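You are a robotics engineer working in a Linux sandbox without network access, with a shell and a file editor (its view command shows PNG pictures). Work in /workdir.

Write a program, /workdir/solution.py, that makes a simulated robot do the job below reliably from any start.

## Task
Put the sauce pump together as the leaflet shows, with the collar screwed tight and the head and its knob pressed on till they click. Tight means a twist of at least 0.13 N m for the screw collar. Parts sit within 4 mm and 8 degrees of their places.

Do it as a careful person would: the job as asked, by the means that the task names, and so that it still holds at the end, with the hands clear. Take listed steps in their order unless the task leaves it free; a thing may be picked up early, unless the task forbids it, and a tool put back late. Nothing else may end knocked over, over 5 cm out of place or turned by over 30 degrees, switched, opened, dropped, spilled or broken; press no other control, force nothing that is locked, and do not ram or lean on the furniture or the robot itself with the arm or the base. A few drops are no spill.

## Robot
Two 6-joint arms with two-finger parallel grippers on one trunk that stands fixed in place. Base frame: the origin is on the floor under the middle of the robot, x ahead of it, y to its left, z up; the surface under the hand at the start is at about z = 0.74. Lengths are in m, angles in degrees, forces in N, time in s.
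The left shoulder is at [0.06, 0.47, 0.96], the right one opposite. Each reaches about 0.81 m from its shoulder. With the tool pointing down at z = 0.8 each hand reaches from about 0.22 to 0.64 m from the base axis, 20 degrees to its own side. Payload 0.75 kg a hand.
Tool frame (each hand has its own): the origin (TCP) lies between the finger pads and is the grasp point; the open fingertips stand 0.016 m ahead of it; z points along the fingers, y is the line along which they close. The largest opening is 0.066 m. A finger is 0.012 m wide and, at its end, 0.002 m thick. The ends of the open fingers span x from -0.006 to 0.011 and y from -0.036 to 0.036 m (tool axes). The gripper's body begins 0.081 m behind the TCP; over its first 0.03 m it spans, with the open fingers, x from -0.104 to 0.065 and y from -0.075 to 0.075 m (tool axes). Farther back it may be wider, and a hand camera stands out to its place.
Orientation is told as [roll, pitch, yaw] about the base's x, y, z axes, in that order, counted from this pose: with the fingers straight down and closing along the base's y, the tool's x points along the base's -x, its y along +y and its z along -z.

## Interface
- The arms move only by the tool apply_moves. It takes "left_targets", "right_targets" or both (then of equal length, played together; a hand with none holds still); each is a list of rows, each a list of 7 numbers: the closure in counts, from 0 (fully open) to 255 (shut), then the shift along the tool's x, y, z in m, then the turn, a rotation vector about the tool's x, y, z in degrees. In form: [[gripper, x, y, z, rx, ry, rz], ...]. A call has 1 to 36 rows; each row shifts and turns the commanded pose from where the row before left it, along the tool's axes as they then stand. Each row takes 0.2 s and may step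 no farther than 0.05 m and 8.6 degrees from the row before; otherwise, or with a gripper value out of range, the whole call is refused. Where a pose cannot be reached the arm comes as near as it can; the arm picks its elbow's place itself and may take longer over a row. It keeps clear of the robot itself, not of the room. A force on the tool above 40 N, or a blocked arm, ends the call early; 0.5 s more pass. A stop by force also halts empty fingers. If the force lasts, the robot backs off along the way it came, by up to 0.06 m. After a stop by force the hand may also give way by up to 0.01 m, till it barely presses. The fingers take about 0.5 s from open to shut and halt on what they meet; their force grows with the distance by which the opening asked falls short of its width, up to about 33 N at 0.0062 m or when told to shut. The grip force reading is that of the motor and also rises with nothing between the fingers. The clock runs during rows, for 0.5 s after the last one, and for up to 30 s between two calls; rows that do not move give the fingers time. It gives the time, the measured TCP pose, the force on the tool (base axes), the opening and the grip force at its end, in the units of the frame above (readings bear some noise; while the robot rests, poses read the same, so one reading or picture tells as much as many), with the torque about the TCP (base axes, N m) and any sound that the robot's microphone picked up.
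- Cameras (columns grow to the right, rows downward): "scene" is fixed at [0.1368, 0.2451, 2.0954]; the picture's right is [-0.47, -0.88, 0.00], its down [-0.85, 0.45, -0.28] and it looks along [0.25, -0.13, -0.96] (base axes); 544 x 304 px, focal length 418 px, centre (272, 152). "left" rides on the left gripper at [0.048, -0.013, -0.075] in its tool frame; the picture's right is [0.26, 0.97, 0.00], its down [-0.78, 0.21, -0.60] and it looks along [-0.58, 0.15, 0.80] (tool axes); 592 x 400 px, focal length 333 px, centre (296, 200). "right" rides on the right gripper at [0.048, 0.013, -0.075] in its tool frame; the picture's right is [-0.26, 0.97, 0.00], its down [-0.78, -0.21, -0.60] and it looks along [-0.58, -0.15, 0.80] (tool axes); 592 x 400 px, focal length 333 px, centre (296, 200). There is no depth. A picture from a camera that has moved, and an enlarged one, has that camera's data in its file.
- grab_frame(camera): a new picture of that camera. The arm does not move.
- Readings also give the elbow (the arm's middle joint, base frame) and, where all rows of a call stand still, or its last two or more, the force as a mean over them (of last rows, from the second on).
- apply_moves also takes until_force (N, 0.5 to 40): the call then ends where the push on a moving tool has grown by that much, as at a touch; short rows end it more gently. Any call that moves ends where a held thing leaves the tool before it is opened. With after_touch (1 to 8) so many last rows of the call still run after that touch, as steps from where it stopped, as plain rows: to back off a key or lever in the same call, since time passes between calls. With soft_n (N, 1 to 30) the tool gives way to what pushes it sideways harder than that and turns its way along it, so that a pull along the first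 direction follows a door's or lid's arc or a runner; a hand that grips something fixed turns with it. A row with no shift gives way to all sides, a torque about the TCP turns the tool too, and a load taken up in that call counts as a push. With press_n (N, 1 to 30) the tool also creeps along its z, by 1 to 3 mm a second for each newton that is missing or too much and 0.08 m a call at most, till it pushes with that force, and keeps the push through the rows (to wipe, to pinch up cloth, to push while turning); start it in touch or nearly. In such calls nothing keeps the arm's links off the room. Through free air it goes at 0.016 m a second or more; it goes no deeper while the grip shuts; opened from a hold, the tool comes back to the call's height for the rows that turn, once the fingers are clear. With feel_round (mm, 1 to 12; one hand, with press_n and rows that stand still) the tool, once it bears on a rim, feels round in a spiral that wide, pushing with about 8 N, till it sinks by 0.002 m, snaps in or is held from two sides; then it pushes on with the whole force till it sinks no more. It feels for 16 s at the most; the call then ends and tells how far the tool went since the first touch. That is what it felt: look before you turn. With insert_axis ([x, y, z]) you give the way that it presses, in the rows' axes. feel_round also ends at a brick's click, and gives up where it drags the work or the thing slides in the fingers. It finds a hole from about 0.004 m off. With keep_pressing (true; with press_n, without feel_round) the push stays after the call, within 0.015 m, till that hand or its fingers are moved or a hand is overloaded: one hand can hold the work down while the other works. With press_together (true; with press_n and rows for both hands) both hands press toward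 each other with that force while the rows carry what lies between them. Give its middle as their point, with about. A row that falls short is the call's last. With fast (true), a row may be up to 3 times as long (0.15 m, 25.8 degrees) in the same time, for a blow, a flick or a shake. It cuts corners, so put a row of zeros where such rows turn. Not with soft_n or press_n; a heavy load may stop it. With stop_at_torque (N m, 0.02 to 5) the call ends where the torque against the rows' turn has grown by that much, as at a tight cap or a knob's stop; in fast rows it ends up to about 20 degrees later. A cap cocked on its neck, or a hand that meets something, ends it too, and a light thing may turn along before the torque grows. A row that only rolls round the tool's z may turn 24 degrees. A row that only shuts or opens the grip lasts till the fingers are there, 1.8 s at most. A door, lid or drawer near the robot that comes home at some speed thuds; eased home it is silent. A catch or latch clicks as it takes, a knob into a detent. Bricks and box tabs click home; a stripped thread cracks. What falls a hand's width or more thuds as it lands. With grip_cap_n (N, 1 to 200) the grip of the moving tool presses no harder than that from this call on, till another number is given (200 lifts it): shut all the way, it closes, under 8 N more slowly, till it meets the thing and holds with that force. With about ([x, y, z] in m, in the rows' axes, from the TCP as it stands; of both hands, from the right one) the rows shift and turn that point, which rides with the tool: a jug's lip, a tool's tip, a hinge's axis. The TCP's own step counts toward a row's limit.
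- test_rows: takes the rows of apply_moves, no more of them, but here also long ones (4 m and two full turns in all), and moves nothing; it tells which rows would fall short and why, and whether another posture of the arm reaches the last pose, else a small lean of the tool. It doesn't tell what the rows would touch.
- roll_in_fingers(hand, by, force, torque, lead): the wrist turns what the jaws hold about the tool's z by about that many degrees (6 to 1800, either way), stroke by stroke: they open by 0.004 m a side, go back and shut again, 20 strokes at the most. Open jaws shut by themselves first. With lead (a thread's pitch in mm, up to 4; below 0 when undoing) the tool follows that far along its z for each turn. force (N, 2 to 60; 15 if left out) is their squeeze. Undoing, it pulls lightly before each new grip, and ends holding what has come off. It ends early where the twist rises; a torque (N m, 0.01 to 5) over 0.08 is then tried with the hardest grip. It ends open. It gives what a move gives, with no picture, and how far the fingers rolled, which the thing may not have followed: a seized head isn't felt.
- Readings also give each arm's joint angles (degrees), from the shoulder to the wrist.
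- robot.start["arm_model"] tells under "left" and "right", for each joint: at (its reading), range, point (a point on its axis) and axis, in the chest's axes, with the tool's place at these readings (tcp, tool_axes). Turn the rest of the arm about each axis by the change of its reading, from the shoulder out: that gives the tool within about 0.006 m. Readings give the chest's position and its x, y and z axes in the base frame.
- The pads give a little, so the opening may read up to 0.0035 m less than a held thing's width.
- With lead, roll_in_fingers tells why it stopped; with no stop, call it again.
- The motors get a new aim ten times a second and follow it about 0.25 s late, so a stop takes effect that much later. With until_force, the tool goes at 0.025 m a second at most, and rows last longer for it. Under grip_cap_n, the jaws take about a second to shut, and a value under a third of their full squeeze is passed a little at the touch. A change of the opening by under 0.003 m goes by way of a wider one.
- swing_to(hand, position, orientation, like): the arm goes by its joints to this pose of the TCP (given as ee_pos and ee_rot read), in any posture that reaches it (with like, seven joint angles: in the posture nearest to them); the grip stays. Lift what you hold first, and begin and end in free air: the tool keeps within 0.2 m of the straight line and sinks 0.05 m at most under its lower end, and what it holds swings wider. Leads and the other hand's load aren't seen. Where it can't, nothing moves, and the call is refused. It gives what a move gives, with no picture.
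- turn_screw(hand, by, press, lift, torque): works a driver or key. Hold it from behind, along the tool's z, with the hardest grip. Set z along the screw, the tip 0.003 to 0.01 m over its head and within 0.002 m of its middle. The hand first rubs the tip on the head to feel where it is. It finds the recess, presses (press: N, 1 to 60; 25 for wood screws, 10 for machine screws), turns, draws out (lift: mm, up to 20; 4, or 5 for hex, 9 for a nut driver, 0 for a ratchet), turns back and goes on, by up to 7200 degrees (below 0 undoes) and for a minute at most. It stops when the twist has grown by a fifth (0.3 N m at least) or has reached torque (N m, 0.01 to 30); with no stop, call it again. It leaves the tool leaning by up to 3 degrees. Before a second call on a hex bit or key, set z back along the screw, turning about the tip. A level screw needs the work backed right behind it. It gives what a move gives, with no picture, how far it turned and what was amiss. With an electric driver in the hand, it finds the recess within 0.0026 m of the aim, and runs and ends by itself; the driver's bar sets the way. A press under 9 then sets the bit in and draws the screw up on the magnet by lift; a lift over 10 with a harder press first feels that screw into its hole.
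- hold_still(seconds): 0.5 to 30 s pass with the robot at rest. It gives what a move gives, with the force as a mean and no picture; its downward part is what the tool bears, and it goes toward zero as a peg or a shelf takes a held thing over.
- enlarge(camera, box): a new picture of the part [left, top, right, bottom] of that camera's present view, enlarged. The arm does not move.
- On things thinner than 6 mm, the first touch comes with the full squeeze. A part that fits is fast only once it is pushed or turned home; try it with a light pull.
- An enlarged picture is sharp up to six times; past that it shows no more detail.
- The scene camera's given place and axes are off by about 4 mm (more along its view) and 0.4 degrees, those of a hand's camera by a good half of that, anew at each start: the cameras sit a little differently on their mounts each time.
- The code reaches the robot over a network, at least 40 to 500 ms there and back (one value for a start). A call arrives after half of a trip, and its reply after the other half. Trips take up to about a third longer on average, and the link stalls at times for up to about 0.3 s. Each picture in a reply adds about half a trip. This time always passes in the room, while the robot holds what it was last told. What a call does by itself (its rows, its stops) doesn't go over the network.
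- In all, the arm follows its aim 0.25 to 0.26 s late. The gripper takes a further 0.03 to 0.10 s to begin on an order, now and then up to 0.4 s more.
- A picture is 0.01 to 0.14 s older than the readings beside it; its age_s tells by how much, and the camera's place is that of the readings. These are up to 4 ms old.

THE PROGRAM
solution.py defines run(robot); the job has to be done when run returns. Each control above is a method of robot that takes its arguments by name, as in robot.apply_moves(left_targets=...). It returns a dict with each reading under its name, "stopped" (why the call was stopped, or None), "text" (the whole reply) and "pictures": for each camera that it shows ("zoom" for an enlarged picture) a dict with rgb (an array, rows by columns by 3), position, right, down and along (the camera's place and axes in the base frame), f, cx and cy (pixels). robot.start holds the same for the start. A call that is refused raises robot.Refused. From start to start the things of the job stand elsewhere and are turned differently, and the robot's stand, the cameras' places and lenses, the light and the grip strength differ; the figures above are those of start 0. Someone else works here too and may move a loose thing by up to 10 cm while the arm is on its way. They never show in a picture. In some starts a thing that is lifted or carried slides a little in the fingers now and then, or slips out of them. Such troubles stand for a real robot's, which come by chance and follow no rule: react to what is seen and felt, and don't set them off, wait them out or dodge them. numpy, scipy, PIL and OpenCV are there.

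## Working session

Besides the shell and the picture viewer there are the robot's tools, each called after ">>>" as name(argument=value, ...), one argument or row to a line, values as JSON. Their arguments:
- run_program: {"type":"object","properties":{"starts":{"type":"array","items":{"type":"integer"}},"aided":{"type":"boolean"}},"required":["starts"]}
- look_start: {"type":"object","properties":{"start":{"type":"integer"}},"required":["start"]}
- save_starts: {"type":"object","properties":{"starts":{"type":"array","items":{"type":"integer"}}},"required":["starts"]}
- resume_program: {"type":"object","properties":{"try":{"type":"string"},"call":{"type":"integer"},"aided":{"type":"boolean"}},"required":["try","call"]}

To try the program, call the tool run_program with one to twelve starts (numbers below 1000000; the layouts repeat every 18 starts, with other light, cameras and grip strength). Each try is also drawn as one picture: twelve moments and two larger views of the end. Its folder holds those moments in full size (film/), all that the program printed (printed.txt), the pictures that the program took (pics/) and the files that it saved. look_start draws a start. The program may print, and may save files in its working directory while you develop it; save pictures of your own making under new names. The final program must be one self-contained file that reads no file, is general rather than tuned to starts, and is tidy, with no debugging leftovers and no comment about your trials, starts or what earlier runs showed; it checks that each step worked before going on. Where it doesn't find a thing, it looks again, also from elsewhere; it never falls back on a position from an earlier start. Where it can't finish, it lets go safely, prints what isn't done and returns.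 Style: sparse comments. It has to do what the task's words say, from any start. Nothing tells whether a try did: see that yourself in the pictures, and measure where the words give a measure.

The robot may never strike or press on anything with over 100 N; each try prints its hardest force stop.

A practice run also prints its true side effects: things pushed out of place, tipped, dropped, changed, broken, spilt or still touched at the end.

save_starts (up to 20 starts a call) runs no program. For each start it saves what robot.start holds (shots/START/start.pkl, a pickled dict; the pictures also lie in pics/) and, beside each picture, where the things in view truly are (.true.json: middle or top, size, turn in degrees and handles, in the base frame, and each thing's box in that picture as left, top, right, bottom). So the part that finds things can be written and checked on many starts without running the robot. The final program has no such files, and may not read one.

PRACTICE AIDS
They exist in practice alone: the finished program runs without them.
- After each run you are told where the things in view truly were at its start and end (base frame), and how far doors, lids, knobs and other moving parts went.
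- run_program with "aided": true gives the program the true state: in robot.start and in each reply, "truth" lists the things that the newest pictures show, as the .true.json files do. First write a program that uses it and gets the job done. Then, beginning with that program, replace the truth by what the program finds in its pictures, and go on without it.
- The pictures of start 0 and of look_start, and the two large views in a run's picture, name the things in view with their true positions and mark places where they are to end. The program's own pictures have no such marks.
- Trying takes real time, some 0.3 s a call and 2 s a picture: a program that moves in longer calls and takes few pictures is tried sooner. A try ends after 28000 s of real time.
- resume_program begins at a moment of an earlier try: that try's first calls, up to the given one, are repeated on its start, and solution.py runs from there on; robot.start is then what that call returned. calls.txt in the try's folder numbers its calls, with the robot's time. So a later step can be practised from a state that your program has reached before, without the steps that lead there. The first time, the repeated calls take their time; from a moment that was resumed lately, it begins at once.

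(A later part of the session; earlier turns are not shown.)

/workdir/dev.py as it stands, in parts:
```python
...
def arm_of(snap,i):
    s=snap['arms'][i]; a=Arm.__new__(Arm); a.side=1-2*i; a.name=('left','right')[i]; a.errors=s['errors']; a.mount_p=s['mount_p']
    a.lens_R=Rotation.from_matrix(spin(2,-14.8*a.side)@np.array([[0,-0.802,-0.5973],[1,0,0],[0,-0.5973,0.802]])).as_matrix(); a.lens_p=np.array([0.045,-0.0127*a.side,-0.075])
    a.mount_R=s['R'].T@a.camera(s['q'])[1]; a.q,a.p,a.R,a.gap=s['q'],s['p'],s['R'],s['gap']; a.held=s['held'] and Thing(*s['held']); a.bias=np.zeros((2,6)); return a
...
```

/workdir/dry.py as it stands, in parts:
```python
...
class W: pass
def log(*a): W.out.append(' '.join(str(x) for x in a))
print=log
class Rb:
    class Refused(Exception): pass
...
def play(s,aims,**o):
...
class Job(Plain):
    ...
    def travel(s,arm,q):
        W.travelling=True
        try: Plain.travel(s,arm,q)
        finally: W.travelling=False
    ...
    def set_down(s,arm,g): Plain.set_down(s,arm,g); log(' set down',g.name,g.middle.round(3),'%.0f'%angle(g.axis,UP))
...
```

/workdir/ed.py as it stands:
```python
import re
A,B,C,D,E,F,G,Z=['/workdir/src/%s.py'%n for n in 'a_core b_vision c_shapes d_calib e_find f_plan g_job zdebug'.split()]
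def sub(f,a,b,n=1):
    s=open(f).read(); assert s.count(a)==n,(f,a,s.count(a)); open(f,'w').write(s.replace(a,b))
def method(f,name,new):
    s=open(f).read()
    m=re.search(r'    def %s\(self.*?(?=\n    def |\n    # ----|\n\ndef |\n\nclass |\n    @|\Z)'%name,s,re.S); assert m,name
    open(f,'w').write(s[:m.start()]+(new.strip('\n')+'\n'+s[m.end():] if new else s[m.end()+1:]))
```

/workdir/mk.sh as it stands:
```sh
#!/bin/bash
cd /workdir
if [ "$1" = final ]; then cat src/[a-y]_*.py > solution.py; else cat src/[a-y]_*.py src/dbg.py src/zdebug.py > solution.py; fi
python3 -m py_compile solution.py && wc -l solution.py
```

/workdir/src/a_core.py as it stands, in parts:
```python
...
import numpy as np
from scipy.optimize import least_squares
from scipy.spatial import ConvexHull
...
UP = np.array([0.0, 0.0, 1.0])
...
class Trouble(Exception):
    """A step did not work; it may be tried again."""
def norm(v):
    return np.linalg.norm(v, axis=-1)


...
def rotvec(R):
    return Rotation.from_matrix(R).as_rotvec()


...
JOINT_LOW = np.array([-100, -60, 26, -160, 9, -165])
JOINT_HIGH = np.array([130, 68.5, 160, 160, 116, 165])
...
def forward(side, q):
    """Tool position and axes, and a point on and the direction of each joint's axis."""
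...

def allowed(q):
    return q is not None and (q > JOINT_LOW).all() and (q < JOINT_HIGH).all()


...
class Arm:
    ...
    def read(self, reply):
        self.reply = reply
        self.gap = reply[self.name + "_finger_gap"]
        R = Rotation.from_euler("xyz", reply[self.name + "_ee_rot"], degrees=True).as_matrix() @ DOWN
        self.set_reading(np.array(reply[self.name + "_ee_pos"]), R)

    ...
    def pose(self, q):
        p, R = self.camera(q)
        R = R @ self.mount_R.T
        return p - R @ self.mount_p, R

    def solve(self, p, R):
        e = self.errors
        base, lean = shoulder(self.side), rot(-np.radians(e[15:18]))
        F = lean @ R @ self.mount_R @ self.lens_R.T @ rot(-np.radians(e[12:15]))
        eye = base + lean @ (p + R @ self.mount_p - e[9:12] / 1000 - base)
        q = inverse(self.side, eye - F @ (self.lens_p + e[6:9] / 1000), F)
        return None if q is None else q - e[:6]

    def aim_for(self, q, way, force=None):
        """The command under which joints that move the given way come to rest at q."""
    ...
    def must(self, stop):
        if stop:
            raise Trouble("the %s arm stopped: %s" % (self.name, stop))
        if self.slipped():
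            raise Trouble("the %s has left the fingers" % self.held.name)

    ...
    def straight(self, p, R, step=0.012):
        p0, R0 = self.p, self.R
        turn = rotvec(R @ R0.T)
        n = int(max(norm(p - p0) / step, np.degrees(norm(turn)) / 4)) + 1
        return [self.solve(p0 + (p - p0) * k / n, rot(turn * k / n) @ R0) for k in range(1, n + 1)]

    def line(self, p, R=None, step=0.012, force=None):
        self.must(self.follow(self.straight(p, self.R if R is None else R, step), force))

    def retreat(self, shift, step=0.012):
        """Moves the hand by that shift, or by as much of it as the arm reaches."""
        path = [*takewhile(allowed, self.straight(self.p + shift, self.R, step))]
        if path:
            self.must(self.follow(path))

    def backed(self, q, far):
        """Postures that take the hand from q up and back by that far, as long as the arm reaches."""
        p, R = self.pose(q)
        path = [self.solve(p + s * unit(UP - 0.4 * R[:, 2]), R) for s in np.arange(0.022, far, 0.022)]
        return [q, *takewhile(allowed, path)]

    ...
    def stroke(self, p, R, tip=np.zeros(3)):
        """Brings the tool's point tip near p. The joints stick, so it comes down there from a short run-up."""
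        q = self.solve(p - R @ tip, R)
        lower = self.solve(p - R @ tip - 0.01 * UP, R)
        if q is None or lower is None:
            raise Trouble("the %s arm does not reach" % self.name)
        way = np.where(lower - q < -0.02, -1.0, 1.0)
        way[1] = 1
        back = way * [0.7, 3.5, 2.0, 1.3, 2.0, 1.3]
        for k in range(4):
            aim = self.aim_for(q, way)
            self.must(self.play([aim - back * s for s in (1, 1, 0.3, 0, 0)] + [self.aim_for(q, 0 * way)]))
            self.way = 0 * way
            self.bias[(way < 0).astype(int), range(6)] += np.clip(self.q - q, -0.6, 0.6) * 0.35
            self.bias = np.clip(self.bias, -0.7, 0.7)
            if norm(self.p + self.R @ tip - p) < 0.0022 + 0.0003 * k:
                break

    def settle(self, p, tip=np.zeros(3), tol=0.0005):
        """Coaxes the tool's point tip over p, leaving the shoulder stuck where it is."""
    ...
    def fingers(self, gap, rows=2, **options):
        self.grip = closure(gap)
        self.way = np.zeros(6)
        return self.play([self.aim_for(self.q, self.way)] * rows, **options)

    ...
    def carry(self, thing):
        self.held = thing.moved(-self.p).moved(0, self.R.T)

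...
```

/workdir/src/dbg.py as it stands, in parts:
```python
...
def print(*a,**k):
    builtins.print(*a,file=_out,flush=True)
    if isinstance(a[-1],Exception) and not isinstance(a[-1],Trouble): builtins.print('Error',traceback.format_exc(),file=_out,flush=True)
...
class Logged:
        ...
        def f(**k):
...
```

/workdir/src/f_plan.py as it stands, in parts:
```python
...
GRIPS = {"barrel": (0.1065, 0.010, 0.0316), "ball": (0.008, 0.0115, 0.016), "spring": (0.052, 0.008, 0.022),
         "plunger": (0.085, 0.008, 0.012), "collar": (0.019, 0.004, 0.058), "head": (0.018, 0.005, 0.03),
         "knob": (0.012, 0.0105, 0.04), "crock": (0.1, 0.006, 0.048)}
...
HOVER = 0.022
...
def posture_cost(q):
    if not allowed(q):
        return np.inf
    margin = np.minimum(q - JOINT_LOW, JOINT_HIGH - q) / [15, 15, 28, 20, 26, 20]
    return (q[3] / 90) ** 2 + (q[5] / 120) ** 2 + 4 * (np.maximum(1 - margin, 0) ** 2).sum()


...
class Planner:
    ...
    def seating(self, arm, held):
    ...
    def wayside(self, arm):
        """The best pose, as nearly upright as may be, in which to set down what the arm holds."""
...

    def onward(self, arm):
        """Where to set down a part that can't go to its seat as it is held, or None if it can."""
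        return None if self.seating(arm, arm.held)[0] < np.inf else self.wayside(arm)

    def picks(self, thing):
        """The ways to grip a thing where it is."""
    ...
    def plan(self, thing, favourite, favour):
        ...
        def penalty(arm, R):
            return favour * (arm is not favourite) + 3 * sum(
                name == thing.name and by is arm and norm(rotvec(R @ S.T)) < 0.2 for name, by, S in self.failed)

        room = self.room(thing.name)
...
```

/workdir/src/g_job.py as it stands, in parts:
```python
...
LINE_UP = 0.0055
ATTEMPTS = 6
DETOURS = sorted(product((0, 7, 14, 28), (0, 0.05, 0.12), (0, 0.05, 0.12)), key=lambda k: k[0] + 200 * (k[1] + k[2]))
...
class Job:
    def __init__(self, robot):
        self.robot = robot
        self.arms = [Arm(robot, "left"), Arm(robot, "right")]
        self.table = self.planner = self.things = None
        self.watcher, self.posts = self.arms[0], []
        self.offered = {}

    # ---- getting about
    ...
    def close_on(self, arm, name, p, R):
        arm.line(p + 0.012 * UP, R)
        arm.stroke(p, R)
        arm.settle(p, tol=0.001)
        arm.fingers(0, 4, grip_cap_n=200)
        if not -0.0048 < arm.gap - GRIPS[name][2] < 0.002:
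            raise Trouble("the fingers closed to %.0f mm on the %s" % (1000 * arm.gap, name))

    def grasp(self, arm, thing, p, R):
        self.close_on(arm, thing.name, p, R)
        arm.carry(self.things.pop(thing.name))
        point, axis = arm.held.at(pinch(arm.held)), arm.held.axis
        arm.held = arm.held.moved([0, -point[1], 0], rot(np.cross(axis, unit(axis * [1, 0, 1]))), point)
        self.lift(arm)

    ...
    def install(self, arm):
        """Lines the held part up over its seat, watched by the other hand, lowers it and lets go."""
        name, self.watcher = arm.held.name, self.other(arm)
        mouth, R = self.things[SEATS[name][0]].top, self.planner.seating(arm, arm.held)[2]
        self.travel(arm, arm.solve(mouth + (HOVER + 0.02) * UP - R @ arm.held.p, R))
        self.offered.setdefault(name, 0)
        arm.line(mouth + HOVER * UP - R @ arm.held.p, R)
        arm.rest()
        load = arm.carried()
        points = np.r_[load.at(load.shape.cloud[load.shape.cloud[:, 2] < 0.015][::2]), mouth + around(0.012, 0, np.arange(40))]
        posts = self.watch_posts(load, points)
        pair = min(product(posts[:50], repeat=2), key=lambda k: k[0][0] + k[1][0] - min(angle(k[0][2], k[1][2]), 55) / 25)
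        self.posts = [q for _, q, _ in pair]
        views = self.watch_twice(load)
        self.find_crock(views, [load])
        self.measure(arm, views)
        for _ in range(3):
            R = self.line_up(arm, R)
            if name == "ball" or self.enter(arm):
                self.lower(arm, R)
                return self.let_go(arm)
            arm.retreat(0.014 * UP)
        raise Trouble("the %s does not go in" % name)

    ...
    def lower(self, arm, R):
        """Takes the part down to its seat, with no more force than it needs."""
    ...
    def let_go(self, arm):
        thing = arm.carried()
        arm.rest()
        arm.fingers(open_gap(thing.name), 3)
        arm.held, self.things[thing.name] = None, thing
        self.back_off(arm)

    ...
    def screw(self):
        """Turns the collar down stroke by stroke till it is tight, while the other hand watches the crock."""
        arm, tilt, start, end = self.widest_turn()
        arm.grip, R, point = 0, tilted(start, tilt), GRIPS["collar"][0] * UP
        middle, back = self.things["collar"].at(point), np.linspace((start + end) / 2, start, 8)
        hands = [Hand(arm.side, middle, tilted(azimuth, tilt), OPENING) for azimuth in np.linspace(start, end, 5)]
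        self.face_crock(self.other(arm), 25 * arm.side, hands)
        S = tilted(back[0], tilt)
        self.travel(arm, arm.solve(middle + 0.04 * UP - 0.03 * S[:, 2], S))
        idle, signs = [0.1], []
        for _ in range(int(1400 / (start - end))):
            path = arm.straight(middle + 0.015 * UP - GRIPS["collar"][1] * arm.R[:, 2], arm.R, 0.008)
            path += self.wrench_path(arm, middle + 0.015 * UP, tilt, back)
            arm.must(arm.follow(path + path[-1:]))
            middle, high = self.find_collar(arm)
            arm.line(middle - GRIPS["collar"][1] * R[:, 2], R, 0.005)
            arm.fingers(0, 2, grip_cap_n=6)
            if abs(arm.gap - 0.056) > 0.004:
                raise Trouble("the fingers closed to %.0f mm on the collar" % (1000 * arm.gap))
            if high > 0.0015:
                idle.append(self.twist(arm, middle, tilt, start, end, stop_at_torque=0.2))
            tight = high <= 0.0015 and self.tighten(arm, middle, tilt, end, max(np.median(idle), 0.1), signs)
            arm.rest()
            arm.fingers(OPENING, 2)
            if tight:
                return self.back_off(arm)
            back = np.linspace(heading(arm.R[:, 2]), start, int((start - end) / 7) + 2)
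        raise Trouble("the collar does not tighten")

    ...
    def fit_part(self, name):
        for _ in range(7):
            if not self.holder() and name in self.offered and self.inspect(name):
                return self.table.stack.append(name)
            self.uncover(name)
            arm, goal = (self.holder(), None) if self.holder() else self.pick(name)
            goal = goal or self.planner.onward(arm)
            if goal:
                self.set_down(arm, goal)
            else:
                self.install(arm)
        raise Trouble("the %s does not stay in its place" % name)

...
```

```bash
cd /workdir && grep -E " stroke| turn " runs/053_start104/dbg.txt | cut -c1-110; echo; grep -E " stroke| turn |LACK" runs/053_start401/dbg.txt | cut -c1-110; cat /tmp/dry/418.txt | uniq; cat > an70.py <<'E'
import pickle,sys
run,a,b,arm=sys.argv[1],int(sys.argv[2]),int(sys.argv[3]),sys.argv[4]; names=sys.argv[5:]
L=pickle.load(open('runs/%s/log.pkl'%run,'rb'))
for i,(n,k,r) in list(enumerate(L))[a-1:b]:
    T={t['name'].split()[-1]:t for t in r.get('truth',[])}
    if arm+'_ee_pos' in r: print(i+1,n[:5],list(k)[0][:1],r[arm+'_ee_pos'],r[arm+'_ee_rot'],r[arm+'_finger_gap'],r[arm+'_wrist_force'],r[arm+'_moment'][2],(r['stopped'] or '')[:30],r.get('heard',''),end=' ')
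    else: print(i+1,n,k.get('camera'),end=' ')
    print(*[(n,T[n]['centre'],T[n]['yaw'],T[n]['tilt']) for n in names if n in T])
E
python3 an70.py 053_start104 291 305 right collar; python3 an70.py 053_start299 116 131 left spring
```

```text
[247 p71]  turn left [ 40.  -7. -94.]
[258 p72]  stroke 0.76 high 8.7 m 0.10 [0.505, 0.01] -90.0 161.0
[265 p73]  stroke 0.77 high 7.6 m 0.09 [0.505, 0.01] -90.0 71.0
[272 p74]  stroke 0.77 high 6.5 m 0.11 [0.505, 0.01] -90.0 -18.0
[279 p75]  stroke 0.76 high 5.4 m 0.07 [0.505, 0.01] -90.0 -109.0
[286 p76]  stroke 0.74 high 4.4 m 0.09 [0.504, 0.01] -90.0 162.0
[293 p77]  stroke 0.75 high 3.5 m 0.07 [0.504, 0.01] -90.0 73.0
[300 p78]  stroke 0.74 high 2.5 m 0.07 [0.502, 0.008] -93.0 -16.0
[303 p79]  stroke 0.73 high 1.5 m [0.502, 0.008] -93.0 -36.0
[313 p85]  turn right [ 45. 101.  14.]
[347 p99]  stroke 0.74 high 1.1 m 0.10[0.5] 0.08[-0.5] 0.09[0.0] 0.08[0.0] 0.08[0.0] 0.06[0.0] 0.01[0.0] 0.07[
[365 p106]  stroke 0.77 high 0.1 m 0.11[0.0] 0.12[0.0] 0.18[0.5] 0.51[-0.5] 0.40[2.5] [0.501, 0.005] -97.0 -14
not done: fit the knob, turn the spout to the front

[244 p70]  turn left [ 40.  -1. -88.]
[255 p71]  stroke 0.76 high 8.1 m 0.12 [0.505, 0.01] -90.0 90.0
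[262 p72]  stroke 0.75 high 7.3 m 0.10 [0.505, 0.01] -90.0 16.0
[269 p73]  stroke 0.72 high 6.0 m 0.10 [0.505, 0.01] -90.0 -70.0
[276 p74]  stroke 0.73 high 5.4 m 0.07 [0.505, 0.01] -90.0 -159.0
[283 p75]  stroke 0.73 high 4.4 m 0.11 [0.505, 0.01] -90.0 116.0
[290 p76]  stroke 0.73 high 3.5 m 0.11 [0.505, 0.01] -90.0 32.0
[297 p77]  stroke 0.73 high 2.6 m 0.12 [0.505, 0.01] -90.0 -23.0
[304 p78]  stroke 0.75 high 2.0 m 0.11 [0.505, 0.01] -90.0 -87.0
[335 p92]  stroke 0.75 high 1.2 m 0.04[0.0] 0.09[0.0] 0.11[-1.0] 0.05[0.5] 0.05[0.0] 0.06[-0.5] 0.03[1.0] 0.07
[366 p106]  stroke 0.74 high 0.6 m 0.08[0.0] 0.10[0.5] 0.12[0.0] 0.11[-0.5] 0.08[-1.0] 0.02[-0.5] 0.04[1.5] 0.
[376 p109]  stroke 0.73 high -0.3 m 0.29[-0.5] [0.504, 0.01] -91.0 145.0
 grasp barrel left 20
 grasp ball left 27
SHOVED spring [0.419 0.224 0.78 ]
 grasp spring left 10
 grasp plunger left 20
 grasp collar left 20
 grasp head left 32
trouble: the left arm does not reach
not done: fit the head, fit the knob, turn the spout to the front
 set down head [ 0.409 -0.061  0.768] 0
291 apply l [0.3385, -0.0801, 1.0654] [-0.1, -22.8, 30.7] 0.066 [-0.7, -0.1, -0.1] -0.01   ('collar', [0.505, 0.009, 0.865], -18.0, 0)
292 apply l [0.3385, -0.0801, 1.0654] [-0.1, -22.9, 30.7] 0.066 [0.4, 0.3, -0.2] -0.01   ('collar', [0.504, 0.01, 0.865], -18.0, 0)
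293 apply l [0.3385, -0.0802, 1.0655] [-0.1, -22.9, 30.7] 0.066 [-0.5, -0.1, 0.0] 0.0   ('collar', [0.504, 0.01, 0.865], -17.0, 0)
294 grab_frame left ('collar', [0.504, 0.01, 0.865], -17.0, 0)
295 apply l [0.3385, -0.0802, 1.0655] [-0.1, -22.9, 30.7] 0.066 [0.8, 0.5, 0.7] -0.01   ('collar', [0.504, 0.01, 0.865], -23.0, 0)
296 apply l [0.3385, -0.0802, 1.0655] [-0.1, -22.9, 30.7] 0.066 [0.5, -0.1, -0.1] 0.0   ('collar', [0.504, 0.01, 0.865], -32.0, 0)
297 apply l [0.3385, -0.0802, 1.0656] [0.0, -22.9, 30.7] 0.066 [0.3, 1.0, -0.1] 0.01   ('collar', [0.502, 0.008, 0.864], -119.0, 0)
298 apply l [0.3385, -0.0802, 1.0656] [0.0, -22.9, 30.7] 0.066 [0.0, 0.3, 0.0] 0.01   ('collar', [0.502, 0.008, 0.864], -110.0, 0)
299 apply l [0.3385, -0.0802, 1.0657] [0.0, -22.9, 30.7] 0.066 [-0.6, -0.1, 0.2] -0.01   ('collar', [0.502, 0.008, 0.864], -110.0, 0)
300 apply l [0.3385, -0.0802, 1.0657] [0.0, -22.9, 30.7] 0.066 [0.6, 0.3, -0.3] 0.01   ('collar', [0.502, 0.008, 0.864], -109.0, 0)
301 grab_frame left ('collar', [0.502, 0.008, 0.864], -109.0, 0)
302 apply l [0.3385, -0.0802, 1.0657] [0.0, -22.9, 30.7] 0.066 [0.3, 0.6, -1.0] 0.01   ('collar', [0.502, 0.008, 0.864], -113.0, 0)
303 apply l [0.3385, -0.0802, 1.0657] [0.0, -22.9, 30.7] 0.066 [0.5, 0.7, 0.4] -0.01   ('collar', [0.502, 0.008, 0.864], -129.0, 0)
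304 apply l [0.3385, -0.0802, 1.0657] [0.0, -22.9, 30.7] 0.066 [-0.4, 0.6, 0.2] 0.0   ('collar', [0.502, 0.008, 0.864], -132.0, 0)
305 apply l [0.3385, -0.0802, 1.0657] [0.0, -22.9, 30.7] 0.066 [0.9, -0.5, 0.6] 0.01   ('collar', [0.502, 0.008, 0.864], -132.0, 0)
116 apply l [0.3434, 0.2195, 0.857] [-3.8, -27.6, -88.7] 0.042 [-3.0, 2.1, 1.9] -0.05   ('spring', [0.346, 0.195, 0.77], -95.0, 0)
117 enlarge left ('spring', [0.346, 0.195, 0.77], -95.0, 0)
118 apply l [0.3452, 0.1956, 0.8158] [-3.7, -27.8, -88.7] 0.042 [-2.8, 1.0, 1.2] -0.09   ('spring', [0.346, 0.195, 0.77], -95.0, 0)
119 apply l [0.355, 0.1862, 0.8201] [-1.8, -29.8, -88.6] 0.042 [1.7, -1.3, 17.7] -0.04   ('spring', [0.345, 0.193, 0.771], -95.0, 4)
120 apply l [0.3548, 0.1885, 0.8201] [-1.9, -29.7, -88.5] 0.0424 [1.3, -1.2, 18.2] -0.02   ('spring', [0.344, 0.194, 0.77], -95.0, 3)
121 apply l [0.3547, 0.1874, 0.8201] [-1.4, -29.9, -89.1] 0.0424 [0.9, -0.8, 17.9] 0.11   ('spring', [0.345, 0.194, 0.77], -95.0, 3)
122 apply l [0.3557, 0.1893, 0.8204] [-1.1, -29.6, -89.1] 0.0421 [-0.5, -0.9, 19.5] 0.07   ('spring', [0.345, 0.195, 0.77], -95.0, 2)
123 apply l [0.3478, 0.1922, 0.8203] [0.4, -28.9, -89.5] 0.0421 [-4.6, -0.3, 11.2] 0.13   ('spring', [0.341, 0.197, 0.771], -96.0, 10)
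124 apply l [0.3473, 0.1945, 0.8208] [2.6, -28.5, -87.9] 0.0421 [-4.2, 0.2, 8.9] 0.07   ('spring', [0.342, 0.198, 0.771], -95.0, 10)
125 apply l [0.3468, 0.1957, 0.8211] [5.1, -28.3, -85.9] 0.0417 [-3.9, 1.1, 6.1] 0.13   ('spring', [0.342, 0.198, 0.771], -95.0, 10)
126 apply l [0.3473, 0.1952, 0.8218] [5.4, -28.3, -86.7] 0.0001 [0.6, -0.7, 3.7] -0.07   ('spring', [0.353, 0.199, 0.772], -94.0, 12)
127 apply l [0.3476, 0.1955, 0.8217] [5.8, -28.1, -87.3] 0.02 [0.0, 0.0, 1.0] 0.04   ('spring', [0.345, 0.193, 0.771], -94.0, 7)
128 apply l [0.3473, 0.1984, 0.8666] [5.4, -27.1, -87.3] 0.02 [0.5, -0.5, -3.7] 0.1   ('spring', [0.347, 0.196, 0.77], -94.0, 0)
129 apply l [0.2443, 0.4717, 1.0102] [0.3, -11.5, 0.1] 0.02 [4.1, 1.3, 1.2] -0.01   ('spring', [0.347, 0.196, 0.77], -94.0, 0)
130 grab_frame scene ('spring', [0.347, 0.196, 0.77], -94.0, 0)
131 enlarge scene ('spring', [0.347, 0.196, 0.77], -94.0, 0)
```

```bash
cd /workdir && cat > an73.py <<'E'
exec(open('dev.py').read())
from scipy.optimize import lsq_linear
rows=[]
for d in sorted(glob.glob('runs/04[0-9]*/state.pkl')+glob.glob('runs/05*/state.pkl')):
    try: S=pickle.load(open(d,'rb'))[1]
    except Exception: continue
    for sn in S:
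        if sn['label']==' grasp':
            i=0 if sn['arms'][0]['held'] else 1; a=arm_of(sn,i); p,R=a.p-.05*UP,a.R
            q=a.solve(p,R); lo=a.solve(p-.01*UP,R)
            if q is None or lo is None: continue
            way=np.where(lo-q<-.02,-1.,1.); way[1]=1; back=way*[0.7,3.5,2.0,1.3,2.0,1.3]
            dv=a.pose(q-back)[0]-p
            _,_,pts,ax=forward(a.side,q); J=np.radians(np.cross(ax,p-pts)).T*back
            s=lsq_linear(np.r_[J[:2]/.003,np.eye(6)/.3],np.r_[0,0,np.ones(6)/.3],bounds=(.55,1.5)).x
            d2=a.pose(q-back*s)[0]-p
            rows.append((abs(dv@R[:,1])*1000,norm(dv[:2])*1000,dv[2]*1000,abs(d2@R[:,1])*1000,d2[2]*1000,d[5:17],a.held.name,s.round(1)))
rows.sort(key=lambda r:-r[0]); print(len(rows),np.percentile([r[0] for r in rows],[50,75,90]),np.percentile([r[3] for r in rows],[50,75,90]))
for r in rows[:12]: print(np.round(r[:5]),*r[5:])
E
python3 an73.py;  cat /tmp/d2.txt /tmp/d3.txt | wc -l;  cat /tmp/d2.txt /tmp/d3.txt | grep -v "ok [0-9]* [0-9]*s *$" | cut -c1-200;  python3 an70.py 053_start104 294 305 left collar
```

```text
76 [10.0153 11.3037 13.178 ] [3.98   5.0344 5.8672]
[19. 19. 37.  6. 20.] 049_start102 head [0.7 0.6 0.6 0.8 1.3 1. ]
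[16. 18. 32.  5. 17.] 049_start101 spring [0.9 0.6 0.6 1.1 1.3 1. ]
[16. 17. 32.  5. 17.] 053_start101 spring [0.9 0.6 0.6 1.1 1.3 1. ]
[15. 15. 42.  5. 23.] 053_start401 spring [0.8 0.6 0.6 1.  1.3 1. ]
[15. 15. 44.  5. 26.] 049_start104 spring [0.7 0.6 0.6 0.9 1.3 1. ]
[15. 15. 44.  5. 26.] 053_start104 spring [0.7 0.6 0.6 0.9 1.3 1. ]
[14. 18. 42.  7. 22.] 049_start101 head [0.6 0.6 0.6 0.8 1.3 1. ]
[13. 14. 17.  4. 24.] 053_start401 ball [0.8 1.2 0.7 1.1 0.7 1. ]
[13. 13. 19.  5. 28.] 053_start400 ball [0.7 1.2 0.7 1.1 0.7 1. ]
[13. 15. 43.  5. 24.] 053_start103 spring [0.7 0.6 0.6 0.9 1.3 1. ]
[13. 15. 43.  5. 24.] 049_start103 spring [0.7 0.6 0.6 0.9 1.3 1. ]
[12. 12. 23.  6. 31.] 053_start299 knob [0.6 1.2 0.8 1.1 0.7 1. ]
20
418 FAIL 215 37s  {'the left arm does not reach': 6}
294 grab_frame left ('collar', [0.504, 0.01, 0.865], -17.0, 0)
295 apply l [0.5087, 0.0062, 0.8698] [-1.4, -39.7, -6.8] 0.0661 [0.6, -0.5, 2.4] 0.02   ('collar', [0.504, 0.01, 0.865], -23.0, 0)
296 apply l [0.5142, 0.0093, 0.8703] [-1.3, -39.5, -6.2] 0.0563 [-3.3, 10.3, -1.3] -0.02   ('collar', [0.504, 0.01, 0.865], -32.0, 0)
297 apply l [0.5026, 0.0016, 0.8696] [1.0, -40.3, -96.5] 0.0552 [-6.6, 0.0, 7.5] 0.07   ('collar', [0.502, 0.008, 0.864], -119.0, 0)
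298 apply l [0.5025, -0.0037, 0.8698] [0.9, -39.7, -96.8] 0.0538 [-8.9, 5.2, -0.9] 0.06   ('collar', [0.502, 0.008, 0.864], -110.0, 0)
299 apply l [0.5073, -0.0064, 0.8763] [1.7, -40.0, -97.2] 0.0661 [-5.4, 3.7, 1.2] -0.02   ('collar', [0.502, 0.008, 0.864], -110.0, 0)
300 apply l [0.5074, 0.0076, 0.8793] [-1.0, -38.9, -7.0] 0.0661 [-3.1, 4.8, 0.7] -0.02   ('collar', [0.502, 0.008, 0.864], -109.0, 0)
301 grab_frame left ('collar', [0.502, 0.008, 0.864], -109.0, 0)
302 apply l [0.5081, 0.0046, 0.8768] [-2.1, -39.9, -6.2] 0.0661 [3.3, -3.0, 0.2] 0.08   ('collar', [0.502, 0.008, 0.864], -113.0, 0)
303 apply l [0.517, 0.0073, 0.8807] [-2.1, -40.2, -5.5] 0.0514 [-2.0, 10.0, -1.6] -0.11   ('collar', [0.502, 0.008, 0.864], -129.0, 0)
304 apply l [0.5184, 0.0017, 0.8872] [-2.9, -40.5, -5.3] 0.0656 [-4.5, 7.1, 0.3] -0.06   ('collar', [0.502, 0.008, 0.864], -132.0, 0)
305 apply l [0.5206, -0.0023, 0.9282] [-2.4, -39.6, -5.8] 0.0656 [-0.5, -0.5, -2.8] -0.05   ('collar', [0.502, 0.008, 0.864], -132.0, 0)
```

```bash
cd /workdir && export OMP_NUM_THREADS=1 OPENBLAS_NUM_THREADS=1; python3 - <<'E'
s=open('dry.py').read()
s=s.replace("def log(*a): W.out.append(' '.join(str(x) for x in a))","""def log(*a):
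    W.out.append(' '.join(str(x) for x in a))
    if isinstance(a[-1],Exception): W.out.append('   at '+' > '.join('%s:%d'%(f.name,f.lineno) for f in traceback.extract_tb(a[-1].__traceback__)[1:]))""")
open('dry.py','w').write(s)
s=open('an73.py').read()
s=s.replace("way*[0.7,3.5,2.0,1.3,2.0,1.3]","way*[0.45,1.7,1.45,.95,1.55,.9]").replace("bounds=(.55,1.5)","bounds=(.4,1.6)").replace("J[:2]/.003","J[:2]/.002")
open('an73.py','w').write(s)
E
python3 an73.py | head -7; python3 dry.py 418, 0 0.12; cat /tmp/dry/418.txt | sed -n 8,12p;  cat /tmp/d2.txt /tmp/d3.txt | wc -l
```

```text
76 [ 7.4168  9.7443 10.4309] [2.6507 3.3328 3.9285]
[12. 12.  7.  3. 12.] 053_start401 ball [0.8 1.3 0.5 1.  0.6 1. ]
[11. 12.  7.  4. 14.] 053_start400 ball [0.7 1.3 0.5 1.1 0.6 1. ]
[11. 11. 20.  3. 13.] 049_start102 head [0.7 0.7 0.5 0.8 1.3 1. ]
[11. 11.  8.  4. 16.] 049_start101 knob [0.6 1.3 0.6 1.1 0.6 1. ]
[11. 11.  8.  3. 13.] 053_start299 spring [0.9 1.3 0.5 0.8 0.8 1. ]
[11. 11.  8.  3. 14.] 053_start401 knob [0.8 1.3 0.5 1.  0.7 1. ]
418 FAIL 215 53s  {'the left arm does not reach': 6}
trouble: the left arm does not reach
   at fit_part:744 > install:315 > travel:123 > travel:42
trouble: the left arm does not reach
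   at fit_part:744 > install:315 > travel:123 > travel:42
trouble: the left arm does not reach
23
```

```bash
cd /workdir && export OMP_NUM_THREADS=1 OPENBLAS_NUM_THREADS=1; python3 - <<'E'
from ed import *
sub(A,"from scipy.optimize import least_squares","from scipy.optimize import least_squares, lsq_linear")
sub(A,'''def allowed(q):
    return q is not None and (q > JOINT_LOW).all() and (q < JOINT_HIGH).all()
''','''def allowed(q, slack=0):
    return q is not None and (q > JOINT_LOW - slack).all() and (q < JOINT_HIGH + slack).all()


def reachable(q):
    """Plans keep within the allowed joint angles; carrying them out may take a little more."""
    return allowed(q, np.array([10, 1.5, 8, 10, 5, 8]))
''')
sub(A,"takewhile(allowed, self.straight(","takewhile(reachable, self.straight(")
sub(A,"return [q, *takewhile(allowed, path)]","return [q, *takewhile(reachable, path)]")
sub(G,'''        if not allowed(q):
            raise Trouble("the %s arm does not reach" % arm.name)''','''        if not reachable(q):
            raise Trouble("the %s arm does not reach" % arm.name)''')
sub(A,'''        back = way * [0.7, 3.5, 2.0, 1.3, 2.0, 1.3]
        for k in range(4):
            aim = self.aim_for(q, way)
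            self.must(self.play([aim - back * s for s in (1, 1, 0.3, 0, 0)] + [self.aim_for(q, 0 * way)]))
''','''        run_up, (_, _, points, axes) = way * [0.45, 1.7, 1.45, 0.95, 1.55, 0.9], forward(self.side, q)
        sideways = np.cross(axes, p - points).T[:2] * np.radians(run_up) / 0.007
        run_up *= lsq_linear(np.r_[sideways, np.eye(6)], np.r_[0, 0, np.ones(6)], (0.45, 1.6)).x
        for k in range(4):
            start, aim = self.aim_for(q - run_up, -way), self.aim_for(q, way)
            self.must(self.play([aim + (start - aim) * s for s in (1, 1, 0.3, 0, 0)] + [self.aim_for(q, 0 * way)]))
''')
sub(G,'''        arm.stroke(p, R)
        arm.settle(p, tol=0.001)
        arm.fingers(0, 4, grip_cap_n=200)''','''        arm.stroke(p, R)
        if arm.p[2] - p[2] > 0.008:
            raise Trouble("the fingers do not get round the %s" % name)
        arm.settle(p, tol=0.001)
        arm.fingers(0, 4, grip_cap_n=200)''')
sub(G,'''            arm.line(middle - GRIPS["collar"][1] * R[:, 2], R, 0.005)
''','''            p = middle - GRIPS["collar"][1] * R[:, 2]
            arm.line(p, R, 0.005)
            arm.settle(p, tol=0.0015)
''')
sub(G,"ATTEMPTS = 6","ATTEMPTS = 8")
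sub(G,'''        self.offered = {}
''','''        self.offered, self.offers = {}, 0
''')
sub(G,'''        arm.carry(self.things.pop(thing.name))
''','''        arm.carry(self.things.pop(thing.name))
        self.offers = 0
''')
sub(G,'''        self.travel(arm, arm.solve(mouth + (HOVER + 0.02) * UP - R @ arm.held.p, R))
''','''        self.offers += 1
        self.planner.failed.append((name, arm, R))
        self.travel(arm, arm.solve(mouth + (HOVER + 0.02) * UP - R @ arm.held.p, R))
''')
sub(G,'''                self.lower(arm, R)
                return self.let_go(arm)''','''                self.lower(arm, R)
                self.planner.failed.pop()
                return self.let_go(arm)''')
sub(G,'''            goal = goal or self.planner.onward(arm)
            if goal:
                self.set_down(arm, goal)
            else:''','''            if goal or self.offers > 1 or self.planner.seating(arm, arm.held)[0] == np.inf:
                self.set_down(arm, goal or self.planner.wayside(arm))
            else:''')
sub(F,'''    def onward(self, arm):
        """Where to set down a part that can't go to its seat as it is held, or None if it can."""
        return None if self.seating(arm, arm.held)[0] < np.inf else self.wayside(arm)

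''','')
sub(F,'''            return favour * (arm is not favourite) + 3 * sum(
                name == thing.name and by is arm and norm(rotvec(R @ S.T)) < 0.2 for name, by, S in self.failed)
''','''            return favour * (arm is not favourite) + sum(3 if norm(rotvec(R @ S.T)) < 0.2 else 0.7
                                                         for name, by, S in self.failed if name == thing.name and by is arm)
''')
E
pkill -f dry.py;  cat /tmp/d2.txt /tmp/d3.txt | grep -v "ok [0-9]* [0-9]*s *$" | cut -c1-200; tail -qn1 /tmp/d2.txt /tmp/d3.txt; (nohup python3 dry.py 120 400 0.15 > /tmp/d2.txt 2>&1 &) ; python3 dry.py 418, 0 0.12; (nohup python3 dry.py 425 700 0.15 > /tmp/d3.txt 2>&1 &)
```

```text
115 FAIL 231 155s  {'no way to grip the head': 5}
418 FAIL 215 37s  {'the left arm does not reach': 6}
116 ok 282 89s  
421 ok 272 56s  
418 ok 257 41s  
```

```bash
cd /workdir && grep -v "^   at" /tmp/dry/115.txt | uniq | tail -8; sleep 540;  cat /tmp/d2.txt /tmp/d3.txt | wc -l;  cat /tmp/d2.txt /tmp/d3.txt | grep -v "ok [0-9]* [0-9]*s *$" | cut -c1-200
```

```text
 grasp plunger left 27
SHOVED collar [ 0.413 -0.238  0.771]
 grasp collar right 52
 grasp head left 20
FELL head [0.451 0.029 0.768] tilt 170
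trouble: the left arm stopped: left the tool
trouble: no way to grip the head
not done: fit the head, fit the knob, turn the spout to the front
17
130 ok 304 53s  {'the right arm does not reach': 1}
```

```bash
cd /workdir && grep -A1 "does not reach" /tmp/dry/130.txt; sleep 570;  cat /tmp/d2.txt /tmp/d3.txt | wc -l;  cat /tmp/d2.txt /tmp/d3.txt | grep -v "ok [0-9]* [0-9]*s *$" | cut -c1-200
```

```text
trouble: the right arm does not reach
   at fit_part:751 > install:333 > line_up:353 > line:253 > follow:244 > lead:236
36
130 ok 304 53s  {'the right arm does not reach': 1}
136 ok 292 57s  {'the left arm does not reach': 1}
431 FAIL 226 267s  {'no way to grip the head': 7}
```

```bash
cd /workdir && sleep 570;  cat /tmp/d2.txt /tmp/d3.txt | wc -l;  cat /tmp/d2.txt /tmp/d3.txt | grep -v "ok [0-9]* [0-9]*s *$" | cut -c1-200
```

```text
54
130 ok 304 53s  {'the right arm does not reach': 1}
136 ok 292 57s  {'the left arm does not reach': 1}
431 FAIL 226 267s  {'no way to grip the head': 7}
445 FAIL 207 213s  {'no way to grip the head': 7}
```

```bash
cd /workdir && grep -A1 "does not reach" /tmp/dry/136.txt; for s in 431 445; do grep -v "^   at" /tmp/dry/$s.txt | uniq | tail -6; done; cat /tmp/dry/*.txt | grep -c FELL; grep -h "FELL head" /tmp/dry/*.txt; ./mk.sh
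```

```text
trouble: the left arm does not reach
   at fit_part:751 > install:333 > line_up:353 > line:253 > follow:244 > lead:236
 grasp collar right 37
 grasp head right 10
FELL head [ 0.453 -0.123  0.768] tilt 170
trouble: the right arm stopped: left the tool
trouble: no way to grip the head
not done: fit the head, fit the knob, turn the spout to the front
 grasp collar left 32
 grasp head right 37
FELL head [ 0.427 -0.039  0.768] tilt 170
trouble: the right arm stopped: left the tool
trouble: no way to grip the head
not done: fit the head, fit the knob, turn the spout to the front
108
FELL head [ 0.451 -0.038  0.768] tilt 0
FELL head [0.451 0.029 0.768] tilt 170
FELL head [ 0.477 -0.031  0.768] tilt 0
FELL head [ 0.534 -0.158  0.768] tilt 0
FELL head [0.436 0.041 0.765] tilt 90
FELL head [0.42  0.04  0.765] tilt 90
FELL head [ 0.43  -0.123  0.765] tilt 90
FELL head [ 0.497 -0.328  0.768] tilt 0
FELL head [0.374 0.1   0.765] tilt 90
FELL head [ 0.43  -0.069  0.768] tilt 0
FELL head [ 0.467 -0.101  0.768] tilt 0
FELL head [ 0.432 -0.066  0.765] tilt 90
FELL head [ 0.418 -0.062  0.765] tilt 90
FELL head [ 0.453 -0.123  0.768] tilt 170
FELL head [ 0.548 -0.329  0.768] tilt 0
FELL head [ 0.414 -0.137  0.768] tilt 0
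FELL head [ 0.434 -0.178  0.768] tilt 0
FELL head [ 0.397 -0.271  0.765] tilt 90
FELL head [ 0.495 -0.089  0.768] tilt 0
FELL head [ 0.427 -0.039  0.768] tilt 170
2223 solution.py
```

```bash
cd /workdir && pkill -f dry.py; ./mk.sh; python3 -c "import ast;ast.parse(open('solution.py').read())"
```

```text
2223 solution.py
```

>>> run_program(
  starts=[104,400,417,409,412,423],
  aided=true,
)

```text
start 104: the program ran to its end; ended at 1155 s after 497 calls; force stops 0; side effects: none; picture: runs/054_start104/film.png
truly, at the start (base frame, m): pump barrel middle [0.358, 0.269, 0.796], turned -92.0 degrees; valve ball middle [0.345, -0.025, 0.748], turned -176.0 degrees; pump spring middle [0.504, 0.095, 0.78], turned 172.0 degrees; pump plunger middle [0.535, 0.25, 0.8], turned -90.0 degrees; screw collar middle [0.428, -0.302, 0.771], turned -146.0 degrees; pump head middle [0.471, -0.184, 0.768], turned -179.0 degrees; push knob middle [0.409, 0.048, 0.76], turned 178.0 degrees; sauce crock middle [0.505, 0.01, 0.804], turned -90.0 degrees; green prep board middle [0.535, 0.01, 0.749], turned -90.0 degrees
truly, at the end (base frame, m): pump plunger middle [0.503, 0.007, 0.888], turned -142.0 degrees; screw collar middle [0.504, 0.008, 0.862], turned 130.0 degrees; pump head middle [0.47, 0.009, 0.94], turned -92.0 degrees; push knob middle [0.504, 0.008, 0.958], turned -152.0 degrees; yellow drumette middle [0.47, -0.499, 0.759], turned -2.0 degrees; brown drumette middle [0.47, -0.438, 0.758], turned -176.0 degrees; oblong dish middle [0.47, -0.5, 0.746], turned 180.0 degrees; red drumette middle [0.47, -0.562, 0.758], turned 176.0 degrees; dip tub middle [0.51, -0.7, 0.756], turned -90.0 degrees

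start 400: the program ran to its end; ended at 871 s after 439 calls; force stops 0; side effects: none; picture: runs/054_start400/film.png
truly, at the start (base frame, m): pump barrel middle [0.515, 0.283, 0.806], turned 50.0 degrees; valve ball middle [0.42, 0.13, 0.758], turned 9.0 degrees; pump spring middle [0.335, 0.234, 0.77], turned -116.0 degrees; pump plunger middle [0.535, 0.35, 0.8], turned -90.0 degrees; screw collar middle [0.415, -0.011, 0.771], turned 47.0 degrees; pump head middle [0.341, -0.103, 0.758], turned -7.0 degrees; push knob middle [0.409, -0.149, 0.76], turned 142.0 degrees; sauce crock middle [0.505, 0.11, 0.804], turned -90.0 degrees; green prep board middle [0.535, 0.11, 0.749], turned -90.0 degrees
truly, at the end (base frame, m): pump plunger middle [0.502, 0.111, 0.888], turned -134.0 degrees; screw collar middle [0.503, 0.111, 0.862], turned 12.0 degrees; pump head middle [0.469, 0.113, 0.941], turned -93.0 degrees; push knob middle [0.502, 0.111, 0.959], turned 158.0 degrees; yellow drumette middle [0.47, -0.399, 0.759], turned -2.0 degrees; red drumette middle [0.47, -0.462, 0.758], turned 176.0 degrees; oblong dish middle [0.47, -0.4, 0.746], turned 180.0 degrees; brown drumette middle [0.47, -0.338, 0.758], turned -176.0 degrees; dip tub middle [0.51, -0.6, 0.756], turned -90.0 degrees

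start 417: the program ran to its end; ended at 1246 s after 544 calls; force stops 0; side effects: none; picture: runs/054_start417/film.png
truly, at the start (base frame, m): pump barrel middle [0.62, 0.329, 0.806], turned -96.0 degrees; valve ball middle [0.521, 0.215, 0.758], turned -108.0 degrees; pump spring middle [0.387, 0.225, 0.77], turned 2.0 degrees; pump plunger middle [0.585, 0.25, 0.8], turned -90.0 degrees; screw collar middle [0.439, -0.182, 0.771], turned -86.0 degrees; pump head middle [0.693, -0.06, 0.768], turned 148.0 degrees; push knob middle [0.51, -0.242, 0.76], turned -90.0 degrees; sauce crock middle [0.555, 0.01, 0.804], turned -90.0 degrees; green prep board middle [0.585, 0.01, 0.749], turned -90.0 degrees; brown drumette middle [0.52, -0.438, 0.758], turned -176.0 degrees
truly, at the end (base frame, m): pump plunger middle [0.552, 0.009, 0.888], turned -150.0 degrees; screw collar middle [0.552, 0.009, 0.862], turned 154.0 degrees; pump head middle [0.519, 0.01, 0.94], turned -91.0 degrees; push knob middle [0.552, 0.009, 0.958], turned -161.0 degrees; yellow drumette middle [0.52, -0.499, 0.759], turned -2.0 degrees; brown drumette middle [0.52, -0.438, 0.758], turned -176.0 degrees; oblong dish middle [0.52, -0.5, 0.746], turned -180.0 degrees; red drumette middle [0.52, -0.562, 0.758], turned 176.0 degrees

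start 409: the program ran to its end; ended at 1019 s after 493 calls; force stops 0; side effects: none; picture: runs/054_start409/film.png
truly, at the start (base frame, m): pump barrel middle [0.392, 0.192, 0.806], turned 83.0 degrees; valve ball middle [0.474, 0.284, 0.758], turned -37.0 degrees; pump spring middle [0.602, 0.302, 0.78], turned 38.0 degrees; pump plunger middle [0.535, 0.25, 0.8], turned -90.0 degrees; screw collar middle [0.477, 0.17, 0.771], turned 40.0 degrees; pump head middle [0.389, -0.045, 0.768], turned -141.0 degrees; push knob middle [0.562, -0.093, 0.76], turned 143.0 degrees; sauce crock middle [0.505, 0.01, 0.804], turned -90.0 degrees; green prep board middle [0.535, 0.01, 0.749], turned -90.0 degrees
truly, at the end (base frame, m): pump barrel middle [0.504, 0.004, 0.822], turned 115.0 degrees; pump plunger middle [0.504, 0.004, 0.888], turned -97.0 degrees; screw collar middle [0.505, 0.004, 0.862], turned 39.0 degrees; pump head middle [0.472, 0.009, 0.94], turned -98.0 degrees; push knob middle [0.504, 0.004, 0.958], turned 106.0 degrees; yellow drumette middle [0.47, -0.499, 0.759], turned -2.0 degrees; brown drumette middle [0.47, -0.438, 0.758], turned -176.0 degrees; oblong dish middle [0.47, -0.5, 0.746], turned -180.0 degrees; red drumette middle [0.47, -0.562, 0.758], turned 176.0 degrees; dip tub middle [0.51, -0.7, 0.756], turned -90.0 degrees

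start 412: the program ran to its end; ended at 1007 s after 565 calls; force stops 0; side effects: none; picture: runs/054_start412/film.png
truly, at the start (base frame, m): pump barrel middle [0.493, 0.32, 0.806], turned -122.0 degrees; valve ball middle [0.388, 0.069, 0.758], turned -24.0 degrees; pump spring middle [0.476, 0.202, 0.78], turned -16.0 degrees; pump plunger middle [0.535, 0.25, 0.8], turned -90.0 degrees; screw collar middle [0.546, -0.158, 0.771], turned -14.0 degrees; pump head middle [0.403, -0.008, 0.768], turned -165.0 degrees; push knob middle [0.482, -0.246, 0.76], turned 86.0 degrees; sauce crock middle [0.505, 0.01, 0.804], turned -90.0 degrees; green prep board middle [0.535, 0.01, 0.749], turned -90.0 degrees
truly, at the end (base frame, m): pump plunger middle [0.512, -0.011, 0.888], turned -79.0 degrees; screw collar middle [0.513, -0.011, 0.862], turned -87.0 degrees; pump head middle [0.482, 0.002, 0.94], turned -113.0 degrees; push knob middle [0.512, -0.01, 0.958], turned 53.0 degrees; yellow drumette middle [0.47, -0.499, 0.759], turned -2.0 degrees; brown drumette middle [0.47, -0.438, 0.758], turned -176.0 degrees; oblong dish middle [0.47, -0.5, 0.746], turned 180.0 degrees; red drumette middle [0.47, -0.562, 0.758], turned 176.0 degrees

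start 423: the program ran to its end; ended at 1166 s after 499 calls; force stops 0; side effects: none; picture: runs/054_start423/film.png
truly, at the start (base frame, m): pump barrel middle [0.299, 0.125, 0.76], turned 97.0 degrees; valve ball middle [0.611, 0.348, 0.758], turned -156.0 degrees; pump spring middle [0.353, 0.215, 0.77], turned -63.0 degrees; pump plunger middle [0.535, 0.45, 0.8], turned -90.0 degrees; screw collar middle [0.644, 0.123, 0.771], turned -150.0 degrees; pump head middle [0.547, 0.027, 0.768], turned -88.0 degrees; push knob middle [0.572, -0.066, 0.76], turned 158.0 degrees; sauce crock middle [0.505, 0.21, 0.804], turned -90.0 degrees; brown drumette middle [0.47, -0.238, 0.758], turned -176.0 degrees; yellow drumette middle [0.47, -0.299, 0.759], turned -2.0 degrees; green prep board middle [0.535, 0.21, 0.749], turned -90.0 degrees; oblong dish middle [0.47, -0.3, 0.746], turned 180.0 degrees; red drumette middle [0.47, -0.362, 0.758], turned 176.0 degrees
truly, at the end (base frame, m): pump plunger middle [0.504, 0.209, 0.888], turned -117.0 degrees; screw collar middle [0.505, 0.209, 0.862], turned 128.0 degrees; pump head middle [0.471, 0.21, 0.94], turned -92.0 degrees; push knob middle [0.504, 0.209, 0.959], turned 159.0 degrees; red drumette middle [0.47, -0.362, 0.758], turned 176.0 degrees; dip tub middle [0.51, -0.5, 0.756], turned -90.0 degrees; yellow drumette middle [0.47, -0.299, 0.759], turned -2.0 degrees; oblong dish middle [0.47, -0.3, 0.746], turned 180.0 degrees; brown drumette middle [0.47, -0.238, 0.758], turned -176.0 degrees
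```

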